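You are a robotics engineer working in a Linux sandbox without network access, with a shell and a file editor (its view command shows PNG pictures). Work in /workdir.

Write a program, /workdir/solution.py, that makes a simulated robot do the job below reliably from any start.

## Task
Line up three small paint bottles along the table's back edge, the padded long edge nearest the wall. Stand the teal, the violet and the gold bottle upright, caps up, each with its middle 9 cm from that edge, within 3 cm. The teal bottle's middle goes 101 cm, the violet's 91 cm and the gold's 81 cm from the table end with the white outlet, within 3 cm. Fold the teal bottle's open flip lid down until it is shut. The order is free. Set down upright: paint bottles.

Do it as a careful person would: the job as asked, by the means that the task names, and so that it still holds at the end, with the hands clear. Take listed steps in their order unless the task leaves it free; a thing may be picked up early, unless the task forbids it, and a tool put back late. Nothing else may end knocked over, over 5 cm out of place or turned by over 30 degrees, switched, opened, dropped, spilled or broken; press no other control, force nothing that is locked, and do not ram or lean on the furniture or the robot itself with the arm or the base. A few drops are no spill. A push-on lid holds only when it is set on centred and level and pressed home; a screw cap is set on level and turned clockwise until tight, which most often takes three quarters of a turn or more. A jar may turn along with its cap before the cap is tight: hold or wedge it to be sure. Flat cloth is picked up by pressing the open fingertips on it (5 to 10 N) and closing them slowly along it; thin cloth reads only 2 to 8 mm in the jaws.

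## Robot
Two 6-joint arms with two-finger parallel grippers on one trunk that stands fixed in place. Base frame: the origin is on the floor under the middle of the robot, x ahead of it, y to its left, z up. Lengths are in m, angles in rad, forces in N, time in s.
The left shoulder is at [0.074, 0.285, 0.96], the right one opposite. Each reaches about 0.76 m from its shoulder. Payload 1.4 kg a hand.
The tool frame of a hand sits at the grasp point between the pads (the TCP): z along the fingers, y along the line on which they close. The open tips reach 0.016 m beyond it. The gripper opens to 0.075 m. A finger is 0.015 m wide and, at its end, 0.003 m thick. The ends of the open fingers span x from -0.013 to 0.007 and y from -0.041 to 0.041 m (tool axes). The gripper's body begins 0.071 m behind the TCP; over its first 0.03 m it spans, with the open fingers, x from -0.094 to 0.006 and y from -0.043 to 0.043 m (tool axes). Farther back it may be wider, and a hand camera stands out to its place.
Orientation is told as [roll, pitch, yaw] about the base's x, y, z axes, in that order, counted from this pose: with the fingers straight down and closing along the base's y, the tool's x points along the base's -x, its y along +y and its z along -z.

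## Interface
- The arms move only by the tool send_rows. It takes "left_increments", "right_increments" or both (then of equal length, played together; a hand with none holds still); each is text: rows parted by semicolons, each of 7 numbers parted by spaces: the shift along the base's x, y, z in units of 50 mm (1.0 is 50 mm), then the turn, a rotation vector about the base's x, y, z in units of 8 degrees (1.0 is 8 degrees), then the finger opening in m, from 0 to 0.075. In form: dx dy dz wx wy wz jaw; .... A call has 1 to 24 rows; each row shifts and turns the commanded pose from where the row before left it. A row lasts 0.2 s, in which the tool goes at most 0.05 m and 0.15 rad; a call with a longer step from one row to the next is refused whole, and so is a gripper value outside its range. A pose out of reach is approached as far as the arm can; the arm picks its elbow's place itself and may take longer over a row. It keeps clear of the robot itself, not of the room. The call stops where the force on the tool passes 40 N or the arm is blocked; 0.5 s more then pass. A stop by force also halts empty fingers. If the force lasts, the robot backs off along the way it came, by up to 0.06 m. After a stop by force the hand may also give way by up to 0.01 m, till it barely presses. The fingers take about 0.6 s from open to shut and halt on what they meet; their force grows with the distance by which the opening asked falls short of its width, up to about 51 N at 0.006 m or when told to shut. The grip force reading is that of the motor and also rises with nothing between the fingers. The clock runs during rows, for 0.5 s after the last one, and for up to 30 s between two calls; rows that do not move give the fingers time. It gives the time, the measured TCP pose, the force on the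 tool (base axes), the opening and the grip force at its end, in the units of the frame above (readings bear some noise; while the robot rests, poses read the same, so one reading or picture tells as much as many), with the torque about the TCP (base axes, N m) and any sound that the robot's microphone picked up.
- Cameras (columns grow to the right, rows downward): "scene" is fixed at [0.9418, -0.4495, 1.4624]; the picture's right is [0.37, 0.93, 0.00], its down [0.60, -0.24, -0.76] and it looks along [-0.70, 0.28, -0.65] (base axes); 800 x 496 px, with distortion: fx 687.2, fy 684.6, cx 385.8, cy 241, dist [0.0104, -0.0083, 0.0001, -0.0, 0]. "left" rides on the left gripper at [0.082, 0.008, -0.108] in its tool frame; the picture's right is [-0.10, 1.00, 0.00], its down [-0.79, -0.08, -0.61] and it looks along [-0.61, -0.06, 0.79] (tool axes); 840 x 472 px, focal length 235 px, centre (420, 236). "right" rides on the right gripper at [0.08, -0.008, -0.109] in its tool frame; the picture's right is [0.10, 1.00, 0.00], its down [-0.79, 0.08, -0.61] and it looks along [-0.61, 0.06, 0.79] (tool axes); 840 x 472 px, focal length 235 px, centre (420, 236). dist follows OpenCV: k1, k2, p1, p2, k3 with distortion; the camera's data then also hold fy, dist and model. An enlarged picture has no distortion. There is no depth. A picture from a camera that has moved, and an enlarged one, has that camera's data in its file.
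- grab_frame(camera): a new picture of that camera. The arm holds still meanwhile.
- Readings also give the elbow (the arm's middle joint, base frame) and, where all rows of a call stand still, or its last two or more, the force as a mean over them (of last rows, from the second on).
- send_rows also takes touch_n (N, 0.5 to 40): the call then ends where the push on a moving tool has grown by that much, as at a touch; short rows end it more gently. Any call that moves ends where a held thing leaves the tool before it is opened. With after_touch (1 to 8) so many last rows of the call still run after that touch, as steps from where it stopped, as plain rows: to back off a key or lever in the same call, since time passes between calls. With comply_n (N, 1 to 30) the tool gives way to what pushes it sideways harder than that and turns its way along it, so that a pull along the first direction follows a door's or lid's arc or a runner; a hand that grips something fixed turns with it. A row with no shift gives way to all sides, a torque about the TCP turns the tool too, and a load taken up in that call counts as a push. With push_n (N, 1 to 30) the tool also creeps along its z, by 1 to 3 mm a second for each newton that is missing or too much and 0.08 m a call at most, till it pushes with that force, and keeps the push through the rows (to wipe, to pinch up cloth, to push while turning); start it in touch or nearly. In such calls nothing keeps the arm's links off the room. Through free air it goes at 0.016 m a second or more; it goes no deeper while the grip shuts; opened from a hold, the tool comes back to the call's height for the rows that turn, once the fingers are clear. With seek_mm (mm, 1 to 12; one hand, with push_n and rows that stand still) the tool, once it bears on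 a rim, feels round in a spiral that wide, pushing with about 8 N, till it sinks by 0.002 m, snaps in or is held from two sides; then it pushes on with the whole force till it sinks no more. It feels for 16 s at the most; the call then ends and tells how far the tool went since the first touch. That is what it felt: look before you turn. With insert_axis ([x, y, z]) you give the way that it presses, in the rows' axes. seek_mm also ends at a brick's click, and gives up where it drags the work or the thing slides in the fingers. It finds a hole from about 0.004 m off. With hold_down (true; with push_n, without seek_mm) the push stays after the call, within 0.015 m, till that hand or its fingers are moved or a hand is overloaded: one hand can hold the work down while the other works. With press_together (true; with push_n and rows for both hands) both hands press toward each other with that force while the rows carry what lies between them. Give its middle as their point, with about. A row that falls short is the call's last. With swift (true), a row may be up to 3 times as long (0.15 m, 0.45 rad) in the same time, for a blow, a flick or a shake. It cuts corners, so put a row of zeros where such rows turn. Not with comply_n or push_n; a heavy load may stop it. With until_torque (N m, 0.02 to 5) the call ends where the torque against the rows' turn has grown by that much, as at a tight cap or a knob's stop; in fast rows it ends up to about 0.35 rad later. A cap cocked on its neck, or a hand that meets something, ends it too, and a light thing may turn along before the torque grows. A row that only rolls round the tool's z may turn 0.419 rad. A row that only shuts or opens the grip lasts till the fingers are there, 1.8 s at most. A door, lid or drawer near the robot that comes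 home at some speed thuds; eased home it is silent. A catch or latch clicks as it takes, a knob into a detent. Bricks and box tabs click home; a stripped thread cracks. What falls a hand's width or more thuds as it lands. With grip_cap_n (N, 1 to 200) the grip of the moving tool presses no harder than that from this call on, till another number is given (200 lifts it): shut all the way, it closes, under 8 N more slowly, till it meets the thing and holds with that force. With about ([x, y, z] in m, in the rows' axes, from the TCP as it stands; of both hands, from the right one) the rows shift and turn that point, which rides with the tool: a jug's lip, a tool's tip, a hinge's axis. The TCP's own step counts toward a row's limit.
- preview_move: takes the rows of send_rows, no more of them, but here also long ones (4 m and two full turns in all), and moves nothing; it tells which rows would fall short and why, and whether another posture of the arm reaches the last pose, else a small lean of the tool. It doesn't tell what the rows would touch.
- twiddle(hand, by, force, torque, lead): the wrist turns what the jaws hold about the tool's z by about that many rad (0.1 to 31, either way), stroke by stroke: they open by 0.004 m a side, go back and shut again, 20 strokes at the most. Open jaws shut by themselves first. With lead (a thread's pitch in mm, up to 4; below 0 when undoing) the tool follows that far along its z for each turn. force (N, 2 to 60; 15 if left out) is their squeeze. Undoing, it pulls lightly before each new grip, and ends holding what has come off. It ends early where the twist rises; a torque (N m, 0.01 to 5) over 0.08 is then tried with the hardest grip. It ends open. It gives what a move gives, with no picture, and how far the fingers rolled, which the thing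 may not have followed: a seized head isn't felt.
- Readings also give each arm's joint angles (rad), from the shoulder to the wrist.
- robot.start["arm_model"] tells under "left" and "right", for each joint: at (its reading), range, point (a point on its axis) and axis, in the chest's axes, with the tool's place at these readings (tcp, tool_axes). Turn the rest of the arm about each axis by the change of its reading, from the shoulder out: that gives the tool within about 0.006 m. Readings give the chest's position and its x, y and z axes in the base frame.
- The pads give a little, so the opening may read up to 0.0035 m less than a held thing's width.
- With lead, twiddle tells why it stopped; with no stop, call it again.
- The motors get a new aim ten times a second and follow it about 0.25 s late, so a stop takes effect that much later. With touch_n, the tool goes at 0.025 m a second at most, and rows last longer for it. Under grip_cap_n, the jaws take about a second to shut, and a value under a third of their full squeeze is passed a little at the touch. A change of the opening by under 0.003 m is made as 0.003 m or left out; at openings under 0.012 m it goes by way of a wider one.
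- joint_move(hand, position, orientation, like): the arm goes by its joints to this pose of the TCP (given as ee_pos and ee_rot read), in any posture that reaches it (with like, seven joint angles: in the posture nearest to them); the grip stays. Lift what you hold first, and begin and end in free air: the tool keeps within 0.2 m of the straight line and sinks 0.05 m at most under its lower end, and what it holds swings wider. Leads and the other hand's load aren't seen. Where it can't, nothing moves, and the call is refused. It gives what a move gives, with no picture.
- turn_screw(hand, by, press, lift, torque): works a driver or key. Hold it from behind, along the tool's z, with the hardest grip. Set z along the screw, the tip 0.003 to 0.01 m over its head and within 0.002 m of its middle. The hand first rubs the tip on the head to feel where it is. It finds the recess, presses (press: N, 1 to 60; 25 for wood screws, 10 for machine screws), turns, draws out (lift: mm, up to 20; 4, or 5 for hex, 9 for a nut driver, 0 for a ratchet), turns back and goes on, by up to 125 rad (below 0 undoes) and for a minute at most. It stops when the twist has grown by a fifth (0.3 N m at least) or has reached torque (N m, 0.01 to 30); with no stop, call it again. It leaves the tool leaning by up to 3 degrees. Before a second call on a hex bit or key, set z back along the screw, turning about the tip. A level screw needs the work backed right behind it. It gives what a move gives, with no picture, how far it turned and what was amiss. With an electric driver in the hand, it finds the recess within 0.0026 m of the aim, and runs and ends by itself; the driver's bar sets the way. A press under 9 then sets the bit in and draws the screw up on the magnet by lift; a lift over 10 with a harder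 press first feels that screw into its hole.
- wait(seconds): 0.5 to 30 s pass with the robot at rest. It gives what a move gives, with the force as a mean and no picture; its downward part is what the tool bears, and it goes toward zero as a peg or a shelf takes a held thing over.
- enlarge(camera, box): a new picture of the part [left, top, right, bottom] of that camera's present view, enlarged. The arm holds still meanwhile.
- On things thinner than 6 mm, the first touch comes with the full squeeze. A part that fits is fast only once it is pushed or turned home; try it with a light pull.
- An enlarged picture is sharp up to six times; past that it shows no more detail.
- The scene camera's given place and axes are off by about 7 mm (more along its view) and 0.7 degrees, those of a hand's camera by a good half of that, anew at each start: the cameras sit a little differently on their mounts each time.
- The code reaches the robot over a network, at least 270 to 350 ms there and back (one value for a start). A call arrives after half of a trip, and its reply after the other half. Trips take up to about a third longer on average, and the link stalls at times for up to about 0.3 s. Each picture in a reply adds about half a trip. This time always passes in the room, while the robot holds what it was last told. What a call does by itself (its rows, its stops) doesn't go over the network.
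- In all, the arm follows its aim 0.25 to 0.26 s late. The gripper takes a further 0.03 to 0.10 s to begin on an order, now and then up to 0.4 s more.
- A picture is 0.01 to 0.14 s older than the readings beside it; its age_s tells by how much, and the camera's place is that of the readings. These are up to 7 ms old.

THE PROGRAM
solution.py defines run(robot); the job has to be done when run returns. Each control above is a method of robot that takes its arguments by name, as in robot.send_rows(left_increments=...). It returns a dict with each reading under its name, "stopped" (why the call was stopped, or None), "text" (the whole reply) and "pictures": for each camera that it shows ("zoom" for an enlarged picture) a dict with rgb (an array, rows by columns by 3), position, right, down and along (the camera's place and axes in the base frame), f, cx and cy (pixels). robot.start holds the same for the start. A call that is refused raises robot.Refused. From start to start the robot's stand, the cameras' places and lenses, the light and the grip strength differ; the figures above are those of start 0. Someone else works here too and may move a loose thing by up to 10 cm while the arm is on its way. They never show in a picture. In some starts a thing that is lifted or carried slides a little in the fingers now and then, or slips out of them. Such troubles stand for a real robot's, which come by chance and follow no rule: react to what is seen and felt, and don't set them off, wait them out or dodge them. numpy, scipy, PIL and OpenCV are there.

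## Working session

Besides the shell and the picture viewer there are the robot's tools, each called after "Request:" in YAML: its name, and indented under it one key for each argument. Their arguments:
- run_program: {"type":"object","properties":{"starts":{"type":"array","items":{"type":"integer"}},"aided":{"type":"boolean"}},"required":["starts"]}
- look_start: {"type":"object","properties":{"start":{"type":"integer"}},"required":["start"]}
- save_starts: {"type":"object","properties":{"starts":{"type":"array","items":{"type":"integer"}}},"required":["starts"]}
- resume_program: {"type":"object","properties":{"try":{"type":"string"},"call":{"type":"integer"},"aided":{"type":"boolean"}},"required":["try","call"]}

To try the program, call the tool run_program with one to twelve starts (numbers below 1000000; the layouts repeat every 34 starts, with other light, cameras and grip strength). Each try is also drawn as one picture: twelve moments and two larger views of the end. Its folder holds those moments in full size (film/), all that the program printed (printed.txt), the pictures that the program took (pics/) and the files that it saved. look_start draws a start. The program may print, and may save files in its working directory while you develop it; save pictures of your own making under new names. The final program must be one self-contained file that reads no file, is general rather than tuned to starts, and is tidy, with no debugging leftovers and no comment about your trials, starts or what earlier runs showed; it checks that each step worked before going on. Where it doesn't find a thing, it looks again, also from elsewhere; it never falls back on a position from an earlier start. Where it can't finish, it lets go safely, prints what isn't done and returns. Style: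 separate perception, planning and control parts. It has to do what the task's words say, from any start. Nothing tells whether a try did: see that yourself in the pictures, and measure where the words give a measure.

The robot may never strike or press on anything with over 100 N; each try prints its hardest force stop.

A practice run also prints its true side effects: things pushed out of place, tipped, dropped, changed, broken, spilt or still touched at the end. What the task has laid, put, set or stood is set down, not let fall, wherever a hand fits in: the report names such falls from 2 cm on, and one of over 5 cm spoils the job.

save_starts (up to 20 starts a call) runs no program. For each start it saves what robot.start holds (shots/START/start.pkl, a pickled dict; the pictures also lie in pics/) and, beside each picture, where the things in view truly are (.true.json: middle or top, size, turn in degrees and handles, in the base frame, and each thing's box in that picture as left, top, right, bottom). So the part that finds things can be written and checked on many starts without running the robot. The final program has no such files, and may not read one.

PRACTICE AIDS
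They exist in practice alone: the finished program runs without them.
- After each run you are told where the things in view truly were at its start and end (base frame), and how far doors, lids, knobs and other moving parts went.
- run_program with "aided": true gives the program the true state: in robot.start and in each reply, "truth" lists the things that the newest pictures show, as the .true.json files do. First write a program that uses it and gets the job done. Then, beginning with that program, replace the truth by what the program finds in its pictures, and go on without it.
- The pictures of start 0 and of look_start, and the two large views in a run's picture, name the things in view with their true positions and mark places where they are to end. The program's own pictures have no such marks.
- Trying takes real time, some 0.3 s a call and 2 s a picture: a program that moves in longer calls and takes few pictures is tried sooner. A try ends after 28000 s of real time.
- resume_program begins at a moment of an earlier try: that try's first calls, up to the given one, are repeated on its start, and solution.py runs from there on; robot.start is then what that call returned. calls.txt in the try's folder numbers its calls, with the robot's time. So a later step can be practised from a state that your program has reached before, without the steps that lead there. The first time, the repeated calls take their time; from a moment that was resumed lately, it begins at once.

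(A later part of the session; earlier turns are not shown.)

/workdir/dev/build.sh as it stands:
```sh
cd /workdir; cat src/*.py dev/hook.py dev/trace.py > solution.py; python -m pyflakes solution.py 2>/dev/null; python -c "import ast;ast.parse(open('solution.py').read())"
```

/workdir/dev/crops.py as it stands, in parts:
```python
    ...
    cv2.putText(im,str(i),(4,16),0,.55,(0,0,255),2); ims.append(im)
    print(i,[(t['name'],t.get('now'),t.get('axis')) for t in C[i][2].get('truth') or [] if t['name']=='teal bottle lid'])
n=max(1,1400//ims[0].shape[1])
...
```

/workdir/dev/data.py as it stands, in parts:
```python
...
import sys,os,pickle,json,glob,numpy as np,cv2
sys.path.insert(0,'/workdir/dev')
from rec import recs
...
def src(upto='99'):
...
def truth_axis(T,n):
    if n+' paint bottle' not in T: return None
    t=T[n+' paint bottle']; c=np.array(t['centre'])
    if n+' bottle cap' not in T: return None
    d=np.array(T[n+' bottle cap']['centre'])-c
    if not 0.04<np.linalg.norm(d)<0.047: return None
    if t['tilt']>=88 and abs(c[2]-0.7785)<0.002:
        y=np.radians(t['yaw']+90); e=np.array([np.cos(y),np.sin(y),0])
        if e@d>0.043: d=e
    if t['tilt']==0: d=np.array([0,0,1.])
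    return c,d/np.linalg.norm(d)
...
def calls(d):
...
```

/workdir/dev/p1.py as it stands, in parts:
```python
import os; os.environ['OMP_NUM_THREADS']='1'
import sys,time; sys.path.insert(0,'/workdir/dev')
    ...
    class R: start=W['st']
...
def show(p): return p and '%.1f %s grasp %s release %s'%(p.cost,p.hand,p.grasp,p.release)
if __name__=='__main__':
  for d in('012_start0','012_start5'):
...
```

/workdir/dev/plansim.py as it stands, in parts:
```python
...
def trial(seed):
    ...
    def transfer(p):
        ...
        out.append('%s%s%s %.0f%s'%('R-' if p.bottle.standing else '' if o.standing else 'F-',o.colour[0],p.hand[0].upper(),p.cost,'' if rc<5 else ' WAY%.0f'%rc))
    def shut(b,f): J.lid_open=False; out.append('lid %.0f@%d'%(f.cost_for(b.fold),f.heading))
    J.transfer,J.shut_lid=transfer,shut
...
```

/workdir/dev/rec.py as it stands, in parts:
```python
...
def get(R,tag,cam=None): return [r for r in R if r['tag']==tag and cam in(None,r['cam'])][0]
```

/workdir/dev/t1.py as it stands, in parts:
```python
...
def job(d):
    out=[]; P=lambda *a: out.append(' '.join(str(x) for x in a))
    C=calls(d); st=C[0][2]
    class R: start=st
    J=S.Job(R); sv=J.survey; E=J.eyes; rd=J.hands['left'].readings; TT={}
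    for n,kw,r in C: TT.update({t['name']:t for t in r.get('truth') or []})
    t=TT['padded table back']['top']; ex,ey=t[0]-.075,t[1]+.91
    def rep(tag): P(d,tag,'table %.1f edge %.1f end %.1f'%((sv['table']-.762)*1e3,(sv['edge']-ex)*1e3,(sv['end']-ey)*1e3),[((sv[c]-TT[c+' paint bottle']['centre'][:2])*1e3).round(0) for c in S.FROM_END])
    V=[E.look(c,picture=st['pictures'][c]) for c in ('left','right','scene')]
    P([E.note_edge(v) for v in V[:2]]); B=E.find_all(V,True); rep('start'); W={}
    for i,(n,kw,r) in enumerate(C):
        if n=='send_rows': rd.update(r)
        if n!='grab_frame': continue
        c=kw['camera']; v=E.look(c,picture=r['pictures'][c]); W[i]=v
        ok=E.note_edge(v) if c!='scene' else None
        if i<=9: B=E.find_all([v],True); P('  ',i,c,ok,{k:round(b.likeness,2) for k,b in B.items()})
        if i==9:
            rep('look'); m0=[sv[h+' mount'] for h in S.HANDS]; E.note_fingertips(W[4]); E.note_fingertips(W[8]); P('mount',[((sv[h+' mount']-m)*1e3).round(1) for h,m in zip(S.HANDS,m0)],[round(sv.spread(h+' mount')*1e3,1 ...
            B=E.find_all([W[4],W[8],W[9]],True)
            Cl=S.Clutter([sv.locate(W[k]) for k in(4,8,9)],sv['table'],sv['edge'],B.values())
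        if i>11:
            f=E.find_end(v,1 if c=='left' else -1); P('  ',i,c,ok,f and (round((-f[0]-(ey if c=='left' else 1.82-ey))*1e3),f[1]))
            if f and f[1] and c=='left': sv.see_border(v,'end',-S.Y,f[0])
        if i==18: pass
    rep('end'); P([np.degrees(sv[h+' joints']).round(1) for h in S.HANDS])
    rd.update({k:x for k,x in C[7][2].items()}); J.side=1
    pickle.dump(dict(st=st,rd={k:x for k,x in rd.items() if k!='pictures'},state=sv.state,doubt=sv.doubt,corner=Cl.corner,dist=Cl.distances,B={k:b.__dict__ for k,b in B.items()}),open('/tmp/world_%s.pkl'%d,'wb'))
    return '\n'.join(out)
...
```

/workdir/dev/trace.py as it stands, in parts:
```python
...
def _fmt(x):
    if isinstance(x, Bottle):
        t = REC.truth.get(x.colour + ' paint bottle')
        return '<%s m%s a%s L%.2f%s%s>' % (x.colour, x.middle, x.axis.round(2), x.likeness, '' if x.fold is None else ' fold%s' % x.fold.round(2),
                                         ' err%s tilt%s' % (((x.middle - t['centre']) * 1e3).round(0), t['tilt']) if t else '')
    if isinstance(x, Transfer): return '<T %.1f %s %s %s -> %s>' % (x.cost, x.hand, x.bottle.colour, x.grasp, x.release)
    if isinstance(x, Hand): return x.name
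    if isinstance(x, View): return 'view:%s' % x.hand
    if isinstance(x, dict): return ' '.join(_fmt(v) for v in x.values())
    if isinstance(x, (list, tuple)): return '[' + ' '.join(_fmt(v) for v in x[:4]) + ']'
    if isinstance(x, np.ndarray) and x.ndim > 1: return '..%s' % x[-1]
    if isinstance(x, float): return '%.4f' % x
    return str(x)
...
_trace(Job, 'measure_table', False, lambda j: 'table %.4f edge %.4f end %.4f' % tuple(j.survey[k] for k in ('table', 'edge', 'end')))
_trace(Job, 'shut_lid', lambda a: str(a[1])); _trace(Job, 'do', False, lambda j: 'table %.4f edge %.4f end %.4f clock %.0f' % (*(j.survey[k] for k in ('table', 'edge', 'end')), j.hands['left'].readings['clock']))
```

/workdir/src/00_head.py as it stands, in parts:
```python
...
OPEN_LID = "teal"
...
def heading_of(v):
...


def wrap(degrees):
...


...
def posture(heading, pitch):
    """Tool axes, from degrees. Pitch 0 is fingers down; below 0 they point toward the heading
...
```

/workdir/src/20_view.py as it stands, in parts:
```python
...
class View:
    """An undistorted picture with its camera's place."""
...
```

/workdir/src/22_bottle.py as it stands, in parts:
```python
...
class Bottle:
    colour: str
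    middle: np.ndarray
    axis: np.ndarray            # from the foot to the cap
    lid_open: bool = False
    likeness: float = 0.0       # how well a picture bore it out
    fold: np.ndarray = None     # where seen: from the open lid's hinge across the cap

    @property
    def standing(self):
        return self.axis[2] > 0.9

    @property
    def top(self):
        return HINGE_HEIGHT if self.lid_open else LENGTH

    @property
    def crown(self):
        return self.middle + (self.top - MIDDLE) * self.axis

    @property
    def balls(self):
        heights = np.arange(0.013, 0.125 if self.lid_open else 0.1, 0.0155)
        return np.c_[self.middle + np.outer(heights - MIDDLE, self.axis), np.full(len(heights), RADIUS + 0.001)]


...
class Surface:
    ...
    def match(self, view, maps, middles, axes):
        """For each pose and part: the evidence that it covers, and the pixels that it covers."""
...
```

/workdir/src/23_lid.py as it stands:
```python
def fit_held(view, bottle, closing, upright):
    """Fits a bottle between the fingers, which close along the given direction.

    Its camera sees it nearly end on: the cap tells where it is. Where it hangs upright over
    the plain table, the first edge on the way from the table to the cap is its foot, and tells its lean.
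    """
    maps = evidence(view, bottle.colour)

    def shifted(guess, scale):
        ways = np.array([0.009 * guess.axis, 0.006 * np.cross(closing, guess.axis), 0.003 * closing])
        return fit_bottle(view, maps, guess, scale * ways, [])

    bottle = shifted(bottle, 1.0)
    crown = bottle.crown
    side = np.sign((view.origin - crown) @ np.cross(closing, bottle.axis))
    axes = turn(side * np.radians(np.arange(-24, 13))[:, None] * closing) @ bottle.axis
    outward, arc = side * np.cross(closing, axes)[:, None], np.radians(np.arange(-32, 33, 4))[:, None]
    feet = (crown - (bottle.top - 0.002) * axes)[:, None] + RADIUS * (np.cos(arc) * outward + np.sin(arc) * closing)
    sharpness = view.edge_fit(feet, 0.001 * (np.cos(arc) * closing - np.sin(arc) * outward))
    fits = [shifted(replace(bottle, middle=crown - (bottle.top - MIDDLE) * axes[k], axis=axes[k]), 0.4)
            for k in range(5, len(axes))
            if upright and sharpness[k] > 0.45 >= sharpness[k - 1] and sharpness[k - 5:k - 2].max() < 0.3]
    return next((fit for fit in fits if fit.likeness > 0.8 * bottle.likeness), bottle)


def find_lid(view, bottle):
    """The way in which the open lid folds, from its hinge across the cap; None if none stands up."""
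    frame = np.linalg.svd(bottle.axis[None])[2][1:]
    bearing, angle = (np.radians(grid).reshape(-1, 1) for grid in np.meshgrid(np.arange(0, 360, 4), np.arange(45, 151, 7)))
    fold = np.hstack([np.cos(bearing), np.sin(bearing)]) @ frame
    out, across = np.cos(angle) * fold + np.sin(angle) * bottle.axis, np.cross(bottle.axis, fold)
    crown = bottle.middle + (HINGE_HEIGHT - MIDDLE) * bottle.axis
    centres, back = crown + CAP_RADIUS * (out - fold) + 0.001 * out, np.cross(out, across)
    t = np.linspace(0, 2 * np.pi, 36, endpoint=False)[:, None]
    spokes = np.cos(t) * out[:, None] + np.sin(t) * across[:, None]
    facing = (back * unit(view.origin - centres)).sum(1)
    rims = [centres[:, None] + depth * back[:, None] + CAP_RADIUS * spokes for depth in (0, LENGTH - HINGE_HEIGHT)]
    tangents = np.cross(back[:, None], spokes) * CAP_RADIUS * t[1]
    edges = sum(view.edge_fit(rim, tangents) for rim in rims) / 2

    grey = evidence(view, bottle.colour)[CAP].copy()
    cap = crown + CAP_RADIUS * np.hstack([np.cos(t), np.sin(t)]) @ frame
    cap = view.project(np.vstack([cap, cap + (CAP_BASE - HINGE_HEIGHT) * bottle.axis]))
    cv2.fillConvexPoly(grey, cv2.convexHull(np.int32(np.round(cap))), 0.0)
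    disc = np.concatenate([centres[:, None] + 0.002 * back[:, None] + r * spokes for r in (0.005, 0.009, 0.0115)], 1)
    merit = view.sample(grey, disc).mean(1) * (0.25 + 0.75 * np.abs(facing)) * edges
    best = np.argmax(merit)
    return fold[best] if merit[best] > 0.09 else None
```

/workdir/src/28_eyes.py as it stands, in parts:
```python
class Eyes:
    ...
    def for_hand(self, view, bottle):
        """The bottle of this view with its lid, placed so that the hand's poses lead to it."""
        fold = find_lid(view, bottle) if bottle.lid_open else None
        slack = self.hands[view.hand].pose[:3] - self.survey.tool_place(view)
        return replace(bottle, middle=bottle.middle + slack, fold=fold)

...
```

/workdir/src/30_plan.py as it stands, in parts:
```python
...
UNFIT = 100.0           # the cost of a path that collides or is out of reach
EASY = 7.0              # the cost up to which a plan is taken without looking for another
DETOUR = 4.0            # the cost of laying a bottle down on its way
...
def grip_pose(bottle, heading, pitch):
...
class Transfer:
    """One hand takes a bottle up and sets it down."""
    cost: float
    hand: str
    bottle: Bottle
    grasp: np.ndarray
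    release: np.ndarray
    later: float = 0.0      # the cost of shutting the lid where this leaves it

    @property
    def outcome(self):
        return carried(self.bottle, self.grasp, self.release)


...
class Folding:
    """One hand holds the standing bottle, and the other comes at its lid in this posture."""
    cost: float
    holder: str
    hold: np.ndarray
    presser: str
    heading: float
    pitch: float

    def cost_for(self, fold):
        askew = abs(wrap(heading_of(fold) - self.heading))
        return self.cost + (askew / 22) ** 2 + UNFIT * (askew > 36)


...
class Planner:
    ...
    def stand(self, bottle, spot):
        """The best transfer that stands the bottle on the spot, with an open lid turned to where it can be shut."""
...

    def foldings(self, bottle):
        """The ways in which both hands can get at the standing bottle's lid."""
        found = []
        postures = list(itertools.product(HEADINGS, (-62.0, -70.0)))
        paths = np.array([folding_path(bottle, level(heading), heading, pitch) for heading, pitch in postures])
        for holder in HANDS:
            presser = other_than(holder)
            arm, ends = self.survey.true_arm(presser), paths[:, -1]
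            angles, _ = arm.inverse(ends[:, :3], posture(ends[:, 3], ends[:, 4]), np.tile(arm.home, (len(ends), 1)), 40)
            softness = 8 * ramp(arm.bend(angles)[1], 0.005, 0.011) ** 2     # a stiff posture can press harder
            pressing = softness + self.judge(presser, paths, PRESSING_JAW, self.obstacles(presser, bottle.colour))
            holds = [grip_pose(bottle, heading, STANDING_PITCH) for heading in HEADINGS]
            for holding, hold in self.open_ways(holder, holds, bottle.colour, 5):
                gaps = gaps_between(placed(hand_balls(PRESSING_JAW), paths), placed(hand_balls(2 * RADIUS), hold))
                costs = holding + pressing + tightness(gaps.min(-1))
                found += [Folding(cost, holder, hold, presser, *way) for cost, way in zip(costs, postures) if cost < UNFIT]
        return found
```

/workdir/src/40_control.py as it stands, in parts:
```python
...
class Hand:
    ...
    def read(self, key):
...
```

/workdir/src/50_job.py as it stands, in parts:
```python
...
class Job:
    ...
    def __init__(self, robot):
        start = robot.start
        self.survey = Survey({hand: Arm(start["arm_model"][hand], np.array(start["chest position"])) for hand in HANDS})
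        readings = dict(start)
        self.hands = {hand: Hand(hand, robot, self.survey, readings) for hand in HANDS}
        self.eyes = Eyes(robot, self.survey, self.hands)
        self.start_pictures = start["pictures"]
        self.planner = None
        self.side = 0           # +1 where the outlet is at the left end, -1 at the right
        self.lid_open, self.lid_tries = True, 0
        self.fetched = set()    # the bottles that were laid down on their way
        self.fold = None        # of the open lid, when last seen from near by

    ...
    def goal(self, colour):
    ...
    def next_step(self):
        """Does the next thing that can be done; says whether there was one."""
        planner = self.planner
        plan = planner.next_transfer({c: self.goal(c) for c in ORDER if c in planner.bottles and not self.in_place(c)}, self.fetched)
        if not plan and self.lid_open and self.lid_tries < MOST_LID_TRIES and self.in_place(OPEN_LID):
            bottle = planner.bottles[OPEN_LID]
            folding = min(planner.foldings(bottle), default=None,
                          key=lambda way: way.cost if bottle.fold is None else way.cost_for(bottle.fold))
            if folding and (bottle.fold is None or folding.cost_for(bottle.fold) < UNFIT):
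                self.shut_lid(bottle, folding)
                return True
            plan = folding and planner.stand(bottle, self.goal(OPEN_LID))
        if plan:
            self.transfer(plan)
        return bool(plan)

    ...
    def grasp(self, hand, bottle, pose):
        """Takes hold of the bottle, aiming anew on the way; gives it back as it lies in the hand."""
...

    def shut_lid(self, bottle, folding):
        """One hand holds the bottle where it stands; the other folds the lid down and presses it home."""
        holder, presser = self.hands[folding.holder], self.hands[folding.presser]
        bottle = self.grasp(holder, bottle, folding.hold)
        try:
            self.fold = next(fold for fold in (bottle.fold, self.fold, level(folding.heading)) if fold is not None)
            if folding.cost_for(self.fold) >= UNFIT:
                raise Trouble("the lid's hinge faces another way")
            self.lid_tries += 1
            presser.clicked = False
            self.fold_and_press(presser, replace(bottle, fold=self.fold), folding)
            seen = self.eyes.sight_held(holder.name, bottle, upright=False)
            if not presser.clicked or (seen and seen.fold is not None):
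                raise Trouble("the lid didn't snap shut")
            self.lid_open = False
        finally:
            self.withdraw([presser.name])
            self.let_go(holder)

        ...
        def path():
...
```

```bash
cd /workdir; python - <<'E'
def sub(f,a,b):
    s=open(f).read(); assert s.count(a)==1,(f,a,s.count(a)); open(f,'w').write(s.replace(a,b))
P='src/30_plan.py'
sub(P,'''        askew = abs(wrap(heading_of(fold) - self.heading))
        return self.cost + (askew / 22) ** 2 + UNFIT * (askew > 36)
''','''        askew = 0 if fold is None else abs(wrap(heading_of(fold) - self.heading))
        return self.cost + askew / 10 + UNFIT * (askew > 40)
''')
sub(P,'''            return min((folding.cost + abs(wrap(heading_of(fold) - folding.heading)) / 12 for folding in foldings), default=0)
'''.replace('/ 12','/ 8'),'''            return min([3 * DETOUR] + [folding.cost_for(fold) for folding in foldings]) if foldings else 0.0
''')
s=open(P).read(); i=s.index('    def foldings(')
s=s[:i]+'''    def next_for_lid(self, bottle, spot):
        """How to shut the standing bottle's lid; or the transfer that first turns it to where that goes better; or None."""
        folding = min(self.foldings(bottle), key=lambda way: way.cost_for(bottle.fold), default=None)
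        cost = folding.cost_for(bottle.fold) if folding else np.inf
        turning = self.stand(bottle, spot) if cost > EASY and bottle.fold is not None else None
        if turning and turning.cost + turning.later + 2 < cost:
            return turning
        return folding if cost < UNFIT else None

'''+s[i:]
open(P,'w').write(s)
sub(P,'''    holder: str
''','''    bottle: Bottle
    holder: str
''')
sub(P,"Folding(cost, holder, hold, presser, *way)","Folding(cost, bottle, holder, hold, presser, *way)")
J='src/50_job.py'
s=open(J).read(); i=s.index('            bottle = planner.bottles[OPEN_LID]\n'); j=s.index('        return bool(plan)')
s=s[:i]+'''            plan = planner.next_for_lid(planner.bottles[OPEN_LID], self.goal(OPEN_LID))
        if isinstance(plan, Folding):
            self.shut_lid(plan)
        elif plan:
            self.transfer(plan)
'''+s[j:]
open(J,'w').write(s)
sub(J,"def shut_lid(self, bottle, folding):","def shut_lid(self, folding):")
sub(J,"self.grasp(holder, bottle, folding.hold)","self.grasp(holder, folding.bottle, folding.hold)")
sub('dev/plansim.py',"def shut(b,f): J.lid_open=False; out.append('lid %.0f@%d'%(f.cost_for(b.fold),f.heading))","def shut(f): J.lid_open=False; out.append('lid %.0f@%d'%(f.cost_for(f.bottle.fold),f.heading))")
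sub('dev/trace.py',"lambda a: str(a[1])","lambda a: '%.1f hold %s press %s %d %d' % (a[0].cost, a[0].hold, a[0].presser, a[0].heading, a[0].pitch)")
sub('dev/trace.py',"'<T %.1f %s %s %s -> %s>' % (x.cost, x.hand","'<T %.1f+%.1f %s %s %s -> %s>' % (x.cost, x.later, x.hand")
E
timeout 200 python dev/plansim.py slip '[2,20,67,18,4,10,15,17]'
cat > dev/heldtest.py <<'E'
import os; os.environ['OMP_NUM_THREADS']='1'
import sys,re; sys.path.insert(0,'/workdir/dev')
from data import *
S=src('50')
from scipy.spatial.transform import Rotation as R
def cases(d):
    C=calls(d); L=open('/workdir/runs/%s/log.txt'%d).read().split('\n'); out=[]; pitch=None
    for l in L:
        m=re.match(r'#\d+-\d+ set_jaw\(0.0000\).* at \[(.*)\]',l)
        if m: pitch=float(m.group(1).split()[-1])
        m=re.match(r'#\d+-(\d+) sight_held\((\w+)\) -> <(\w+) ',l)
        if not m: continue
        i,h,c=int(m.group(1)),m.group(2),m.group(3); j=i
        while C[j][0]!='send_rows': j-=1
        r=C[j][2]; T={t['name']:t for t in C[i][2]['truth']}
        out.append((d,i,h,c,C[i][2]['pictures'][h],np.array(r[h+'_ee_pos']),R.from_euler('xyz',r[h+'_ee_rot']).as_matrix()@S.FINGERS_DOWN,pitch,T.get('teal bottle lid',{}).get('now'),T.get(c+' paint bottle',{}).get('tilt')))
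    return out
def test(c):
    d,i,h,col,pic,p,A,pitch,lid,tilt=c
    v=S.View(pic,h); v.tool_axes=A
    g=np.array([0,0,0,0,pitch]); b=S.Bottle(col,np.zeros(3),S.UP if pitch>20 else -S.X,col=='teal')
    b=S.replace(b,middle=b.middle-S.grip_pose(b,0,pitch)[:3]); Q=A@S.posture(0.,pitch).T
    b=S.replace(b,middle=p+Q@b.middle,axis=Q@b.axis); out=[]
    for slide in (0,-.012,.012):
        e=S.replace(b,middle=b.middle+slide*b.axis)
        f=S.fit_held(v,e,A[:,1],tilt is not None and tilt<20 and pitch<0); out.append('%5.1f %4.1f L%.2f'%((f.middle-b.middle)@b.axis*1e3,(f.middle-b.middle)@np.cross(A[:,1],b.axis)*1e3,f.likeness))
    return '%s %d %s p%d lid %s tilt %s: '%(d[4:],i,col,pitch,lid,tilt)+' | '.join(out)
if __name__=='__main__':
    from multiprocessing import Pool
    K=[c for d in ('019_start8','019_start1','019_start9') for c in cases(d) if c[3]=='teal'][::2]+[c for d in ('019_start10','019_start11') for c in cases(d)][::7]
    with Pool(2) as P: print('\n'.join(P.map(test,K)))
E
python dev/heldtest.py
```

```text
2 teal at 0.18 -0.09 hd   36: tR 1 | R-tR 1 | lid 3@-115 [4s]
20 teal at 0.15 -0.13 hd  -33: tR 1 | R-tR 0 | lid 3@-115 [4s]
67 teal at 0.10 -0.07 hd   35: tR 2 | R-tR 0 | lid 3@-5 [4s]
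18 teal at 0.21 -0.13 hd  169: F-tR 10 | tL 3 | lid 6@5 [4s]
4 teal at 0.22 -0.10 hd   39: tR 1 | R-tR 0 | lid 3@-5 [4s]
10 teal at 0.15 -0.07 hd    5: tR 5 | lid 5@-15 [2s]
15 teal at 0.23 -0.14 hd   26: tR 1 | lid 7@-15 [1s]
17 teal at 0.12 -0.14 hd   85: tR 2 | lid 5@-115 [1s]Traceback (most recent call last):
  File "/workdir/dev/heldtest.py", line 30, in <module>
    K=[c for d in ('019_start8','019_start1','019_start9') for c in cases(d) if c[3]=='teal'][::2]+[c for d in ('019_start10','019_start11') for c in cases(d)][::7]
                                                                    ~~~~~^^^
  File "/workdir/dev/heldtest.py", line 10, in cases
    if m: pitch=float(m.group(1).split()[-1])
                ~~~~~^^^^^^^^^^^^^^^^^^^^^^^^
ValueError: could not convert string to float: '[0.0s'
```

```bash
cd /workdir; sed -i 's/ at \\\[(\.\*)\\\]/ at \\[(.*?)\\]/' dev/heldtest.py; python dev/heldtest.py
```

```text
start8 82 teal p-25 lid 87.5 tilt 89:   8.3  3.9 L0.43 |   8.3  3.9 L0.43 |   8.3  3.9 L0.43
start8 107 teal p-39 lid 35.5 tilt 90:  12.3  2.9 L0.32 |  12.3  2.8 L0.32 |  27.3  6.8 L0.27
start8 138 teal p-39 lid 35.5 tilt 90:  24.6  6.5 L0.29 |  30.4  7.4 L0.26 |  24.7  6.5 L0.29
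start8 166 teal p-39 lid 35.5 tilt 90:  12.6  2.2 L0.32 |  12.5  2.1 L0.32 |  28.4  6.6 L0.26
start8 194 teal p-39 lid 35.5 tilt 90:  12.8  2.2 L0.32 |  12.8  2.2 L0.32 |  25.8  6.2 L0.28
start8 224 teal p-39 lid 35.5 tilt 90:  12.9  2.2 L0.33 |  12.8  2.2 L0.33 |  26.3  6.4 L0.28
start8 242 teal p-39 lid 35.5 tilt 2:  11.7  1.7 L0.36 |  11.7  1.7 L0.36 |  11.7  1.7 L0.36
start8 282 teal p50 lid -0.0 tilt 1:  13.4  0.7 L0.32 |  13.3  0.7 L0.31 |  13.5  0.8 L0.32
start1 79 teal p-40 lid 87.5 tilt 90:   2.9  0.4 L0.44 |   2.8  0.3 L0.44 |   2.9  0.4 L0.44
start1 105 teal p-40 lid 27.7 tilt 2:   9.0 -1.3 L0.30 |   9.0 -1.3 L0.30 |   9.0 -1.3 L0.30
start1 147 teal p50 lid -0.0 tilt 1:   4.9  1.0 L0.30 |   4.8  1.0 L0.30 |   5.1  1.1 L0.30
start9 75 teal p-40 lid 87.5 tilt 89:  -2.4  0.8 L0.36 |  -2.5  0.8 L0.36 |  -2.3  0.9 L0.36
start9 101 teal p-40 lid 39.3 tilt 2:  -4.0  0.8 L0.32 |  -4.0  0.8 L0.32 |   7.9  2.0 L0.29
start9 145 teal p50 lid -0.0 tilt 0:  -6.5  1.4 L0.33 |  -6.6  1.4 L0.33 |  -5.6  2.0 L0.34
start10 27 violet p-40 lid 87.5 tilt 90:   2.0  2.4 L0.38 |   1.9  2.4 L0.38 |   2.1  2.5 L0.38
start10 101 teal p-25 lid 86.6 tilt 89:  -1.0  4.1 L0.50 |  -1.1  4.1 L0.50 |  -1.0  4.1 L0.50
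start10 198 teal p-24 lid 40.2 tilt 90:  -1.7  4.0 L0.45 |  -1.7  3.9 L0.45 |  -1.7  4.0 L0.45
start10 270 teal p-25 lid 40.2 tilt 90:  -2.3  2.9 L0.44 |  -2.3  2.9 L0.44 |  -2.3  2.9 L0.44
start10 364 teal p-25 lid 39.9 tilt 90:  -1.0  3.8 L0.45 |  -1.1  3.8 L0.45 |  -1.0  3.8 L0.45
start10 444 teal p-24 lid 40.0 tilt 90:  -2.2  5.3 L0.44 |  -2.3  5.3 L0.44 |  -2.0  5.5 L0.44
start10 544 teal p-24 lid 40.0 tilt 90:  -3.3  4.6 L0.43 |  -3.2  4.6 L0.43 |  -3.2  4.7 L0.43
start11 89 teal p-40 lid 86.4 tilt 89:  -1.1  0.3 L0.45 |  -1.1  0.3 L0.45 |  -1.1  0.3 L0.45
start11 190 teal p-25 lid 44.0 tilt 90:  -2.2 -3.5 L0.48 |  -2.2 -3.5 L0.48 |  -2.1 -3.4 L0.48
start11 273 teal p-26 lid 44.0 tilt 88:  -2.6 -4.5 L0.47 |  -2.6 -4.5 L0.48 |  -2.5 -4.4 L0.47
start11 375 teal p-25 lid 44.1 tilt 90:  -3.3 -3.5 L0.47 |  -3.4 -3.6 L0.47 |  -3.2 -3.5 L0.47
start11 465 teal p-26 lid 44.1 tilt 87:  -1.6 -3.7 L0.46 |  -1.8 -3.8 L0.46 |  -1.5 -3.6 L0.46
start11 581 teal p-25 lid 44.1 tilt 90:  -2.9 -3.2 L0.43 |  -3.0 -3.3 L0.44 |  -2.8 -3.2 L0.43
```

```bash
cd /workdir; python - <<'E'
def sub(f,a,b):
    s=open(f).read(); assert s.count(a)==1,(f,a,s.count(a)); open(f,'w').write(s.replace(a,b))
sub('src/23_lid.py','''    bottle = shifted(bottle, 1.0)
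''','''    guesses = [replace(bottle, middle=bottle.middle + slide * bottle.axis) for slide in (-0.02, -0.008, 0.004, 0.016)]
    bottle = max((shifted(guess, 0.5) for guess in guesses), key=lambda fit: fit.likeness)
''')
E
python dev/heldtest.py | head -15
```

```text
start8 82 teal p-25 lid 87.5 tilt 89:   8.1  3.7 L0.43 |   8.1  3.7 L0.43 |   8.1  3.7 L0.43
start8 107 teal p-39 lid 35.5 tilt 90:  12.4  2.9 L0.32 |  12.2  2.8 L0.32 |  12.4  2.9 L0.32
start8 138 teal p-39 lid 35.5 tilt 90:  10.7  2.5 L0.32 |  10.7  2.5 L0.32 |  10.7  2.5 L0.32
start8 166 teal p-39 lid 35.5 tilt 90:  12.9  2.4 L0.32 |  12.3  2.1 L0.32 |  12.9  2.4 L0.32
start8 194 teal p-39 lid 35.5 tilt 90:  12.9  2.3 L0.32 |  12.2  2.1 L0.32 |  12.9  2.3 L0.32
start8 224 teal p-39 lid 35.5 tilt 90:  12.9  2.2 L0.33 |  12.8  2.2 L0.33 |  12.9  2.2 L0.33
start8 242 teal p-39 lid 35.5 tilt 2:  11.7  1.6 L0.36 |  11.7  1.6 L0.36 |  11.7  1.6 L0.36
start8 282 teal p50 lid -0.0 tilt 1:  13.5  0.8 L0.32 |  13.1  0.6 L0.31 |  14.2  1.3 L0.33
start1 79 teal p-40 lid 87.5 tilt 90:   3.0  0.4 L0.44 |   3.0  0.4 L0.44 |   3.0  0.4 L0.44
start1 105 teal p-40 lid 27.7 tilt 2:   6.3 -2.9 L0.28 |   6.3 -2.9 L0.28 |   6.3 -2.9 L0.28
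start1 147 teal p50 lid -0.0 tilt 1:   4.8  1.0 L0.30 |   4.8  1.0 L0.30 |   4.8  1.0 L0.30
start9 75 teal p-40 lid 87.5 tilt 89:  -2.6  0.7 L0.36 |  -2.6  0.7 L0.36 |  -2.6  0.7 L0.36
start9 101 teal p-40 lid 39.3 tilt 2:  -2.6  0.7 L0.32 |  -6.0  0.5 L0.32 |  -4.0  0.8 L0.32
start9 145 teal p50 lid -0.0 tilt 0:  -5.3  2.0 L0.34 |  -5.3  2.0 L0.34 |  -5.3  2.0 L0.34
start10 27 violet p-40 lid 87.5 tilt 90:   2.0  2.4 L0.38 |   2.0  2.4 L0.38 |   2.0  2.4 L0.38
```

```bash
cd /workdir; python - <<'E'
def sub(f,a,b):
    s=open(f).read(); assert s.count(a)==1,(f,a,s.count(a)); open(f,'w').write(s.replace(a,b))
L='src/23_lid.py'
sub(L,'"""The way in which the open lid folds, from its hinge across the cap; None if none stands up."""','"""The bottle with its lid as this view shows it, if it stands open."""')
sub(L,"np.arange(45, 151, 7)","np.arange(24, 151, 6)")
sub(L,"    return fold[best] if merit[best] > 0.09 else None\n","""    if merit[best] < 0.09:
        return replace(bottle, fold=None, gape=0.0)
    return replace(bottle, fold=fold[best], gape=np.degrees(angle[best, 0]))
""")
sub('src/22_bottle.py',"across the cap\n","across the cap\n    gape: float = 0.0           # and by how many degrees it stands open\n")
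sub('src/28_eyes.py','''        fold = find_lid(view, bottle) if bottle.lid_open else None
''','''        bottle = find_lid(view, bottle) if bottle.lid_open else bottle
''')
sub('src/28_eyes.py',"middle=bottle.middle + slack, fold=fold)","middle=bottle.middle + slack)")
sub('src/50_job.py',"(seen and seen.fold is not None)","(seen and seen.gape > 45)")
sub('dev/trace.py',"' fold%s' % x.fold.round(2)","' fold%s gape%d' % (x.fold.round(2), x.gape)")
E
cat > /tmp/l1.py <<'E'
from heldtest import *
import inspect
code=open('/workdir/src/23_lid.py').read().replace("    if merit[best] < 0.09:","    return fold[best],np.degrees(angle[best,0]),merit[best]\n    if 0:").replace('def find_lid','def find_lid2'); exec(code,S.__dict__)
def test2(c):
    d,i,h,col,pic,p,A,pitch,lid,tilt=c
    v=S.View(pic,h); v.tool_axes=A
    b=S.Bottle(col,np.zeros(3),S.UP if pitch>20 else -S.X,True)
    b=S.replace(b,middle=b.middle-S.grip_pose(b,0,pitch)[:3]); Q=A@S.posture(0.,pitch).T
    b=S.fit_held(v,S.replace(b,middle=p+Q@b.middle,axis=Q@b.axis),A[:,1],False)
    f,a,m=S.find_lid2(v,b)
    return '%s %d p%d lid %s tilt %s: off %4.0f angle %3.0f merit %.2f'%(d[4:],i,pitch,lid,tilt,np.degrees(np.arctan2(f@A[:,1],f@np.cross(A[:,1],b.axis))),a,m)
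from multiprocessing import Pool
K=[c for d in ('019_start8','019_start1','019_start9','019_start3') for c in cases(d) if c[3]=='teal']; K=K[:3]+K[10:]+[c for d in ('019_start10','019_start11') for c in cases(d) if c[3]=='teal'][::9]
with Pool(2) as P: print('\n'.join(P.map(test2,K)))
E
PYTHONPATH=dev python /tmp/l1.py
```

```text
Traceback (most recent call last):
  File "/tmp/l1.py", line 1, in <module>
    from heldtest import *
  File "/workdir/dev/heldtest.py", line 3, in <module>
    from data import *
  File "/workdir/dev/data.py", line 2, in <module>
    import sys,os,pickle,json,glob,numpy as np,cv2
ModuleNotFoundError: No module named 'cv2'
```

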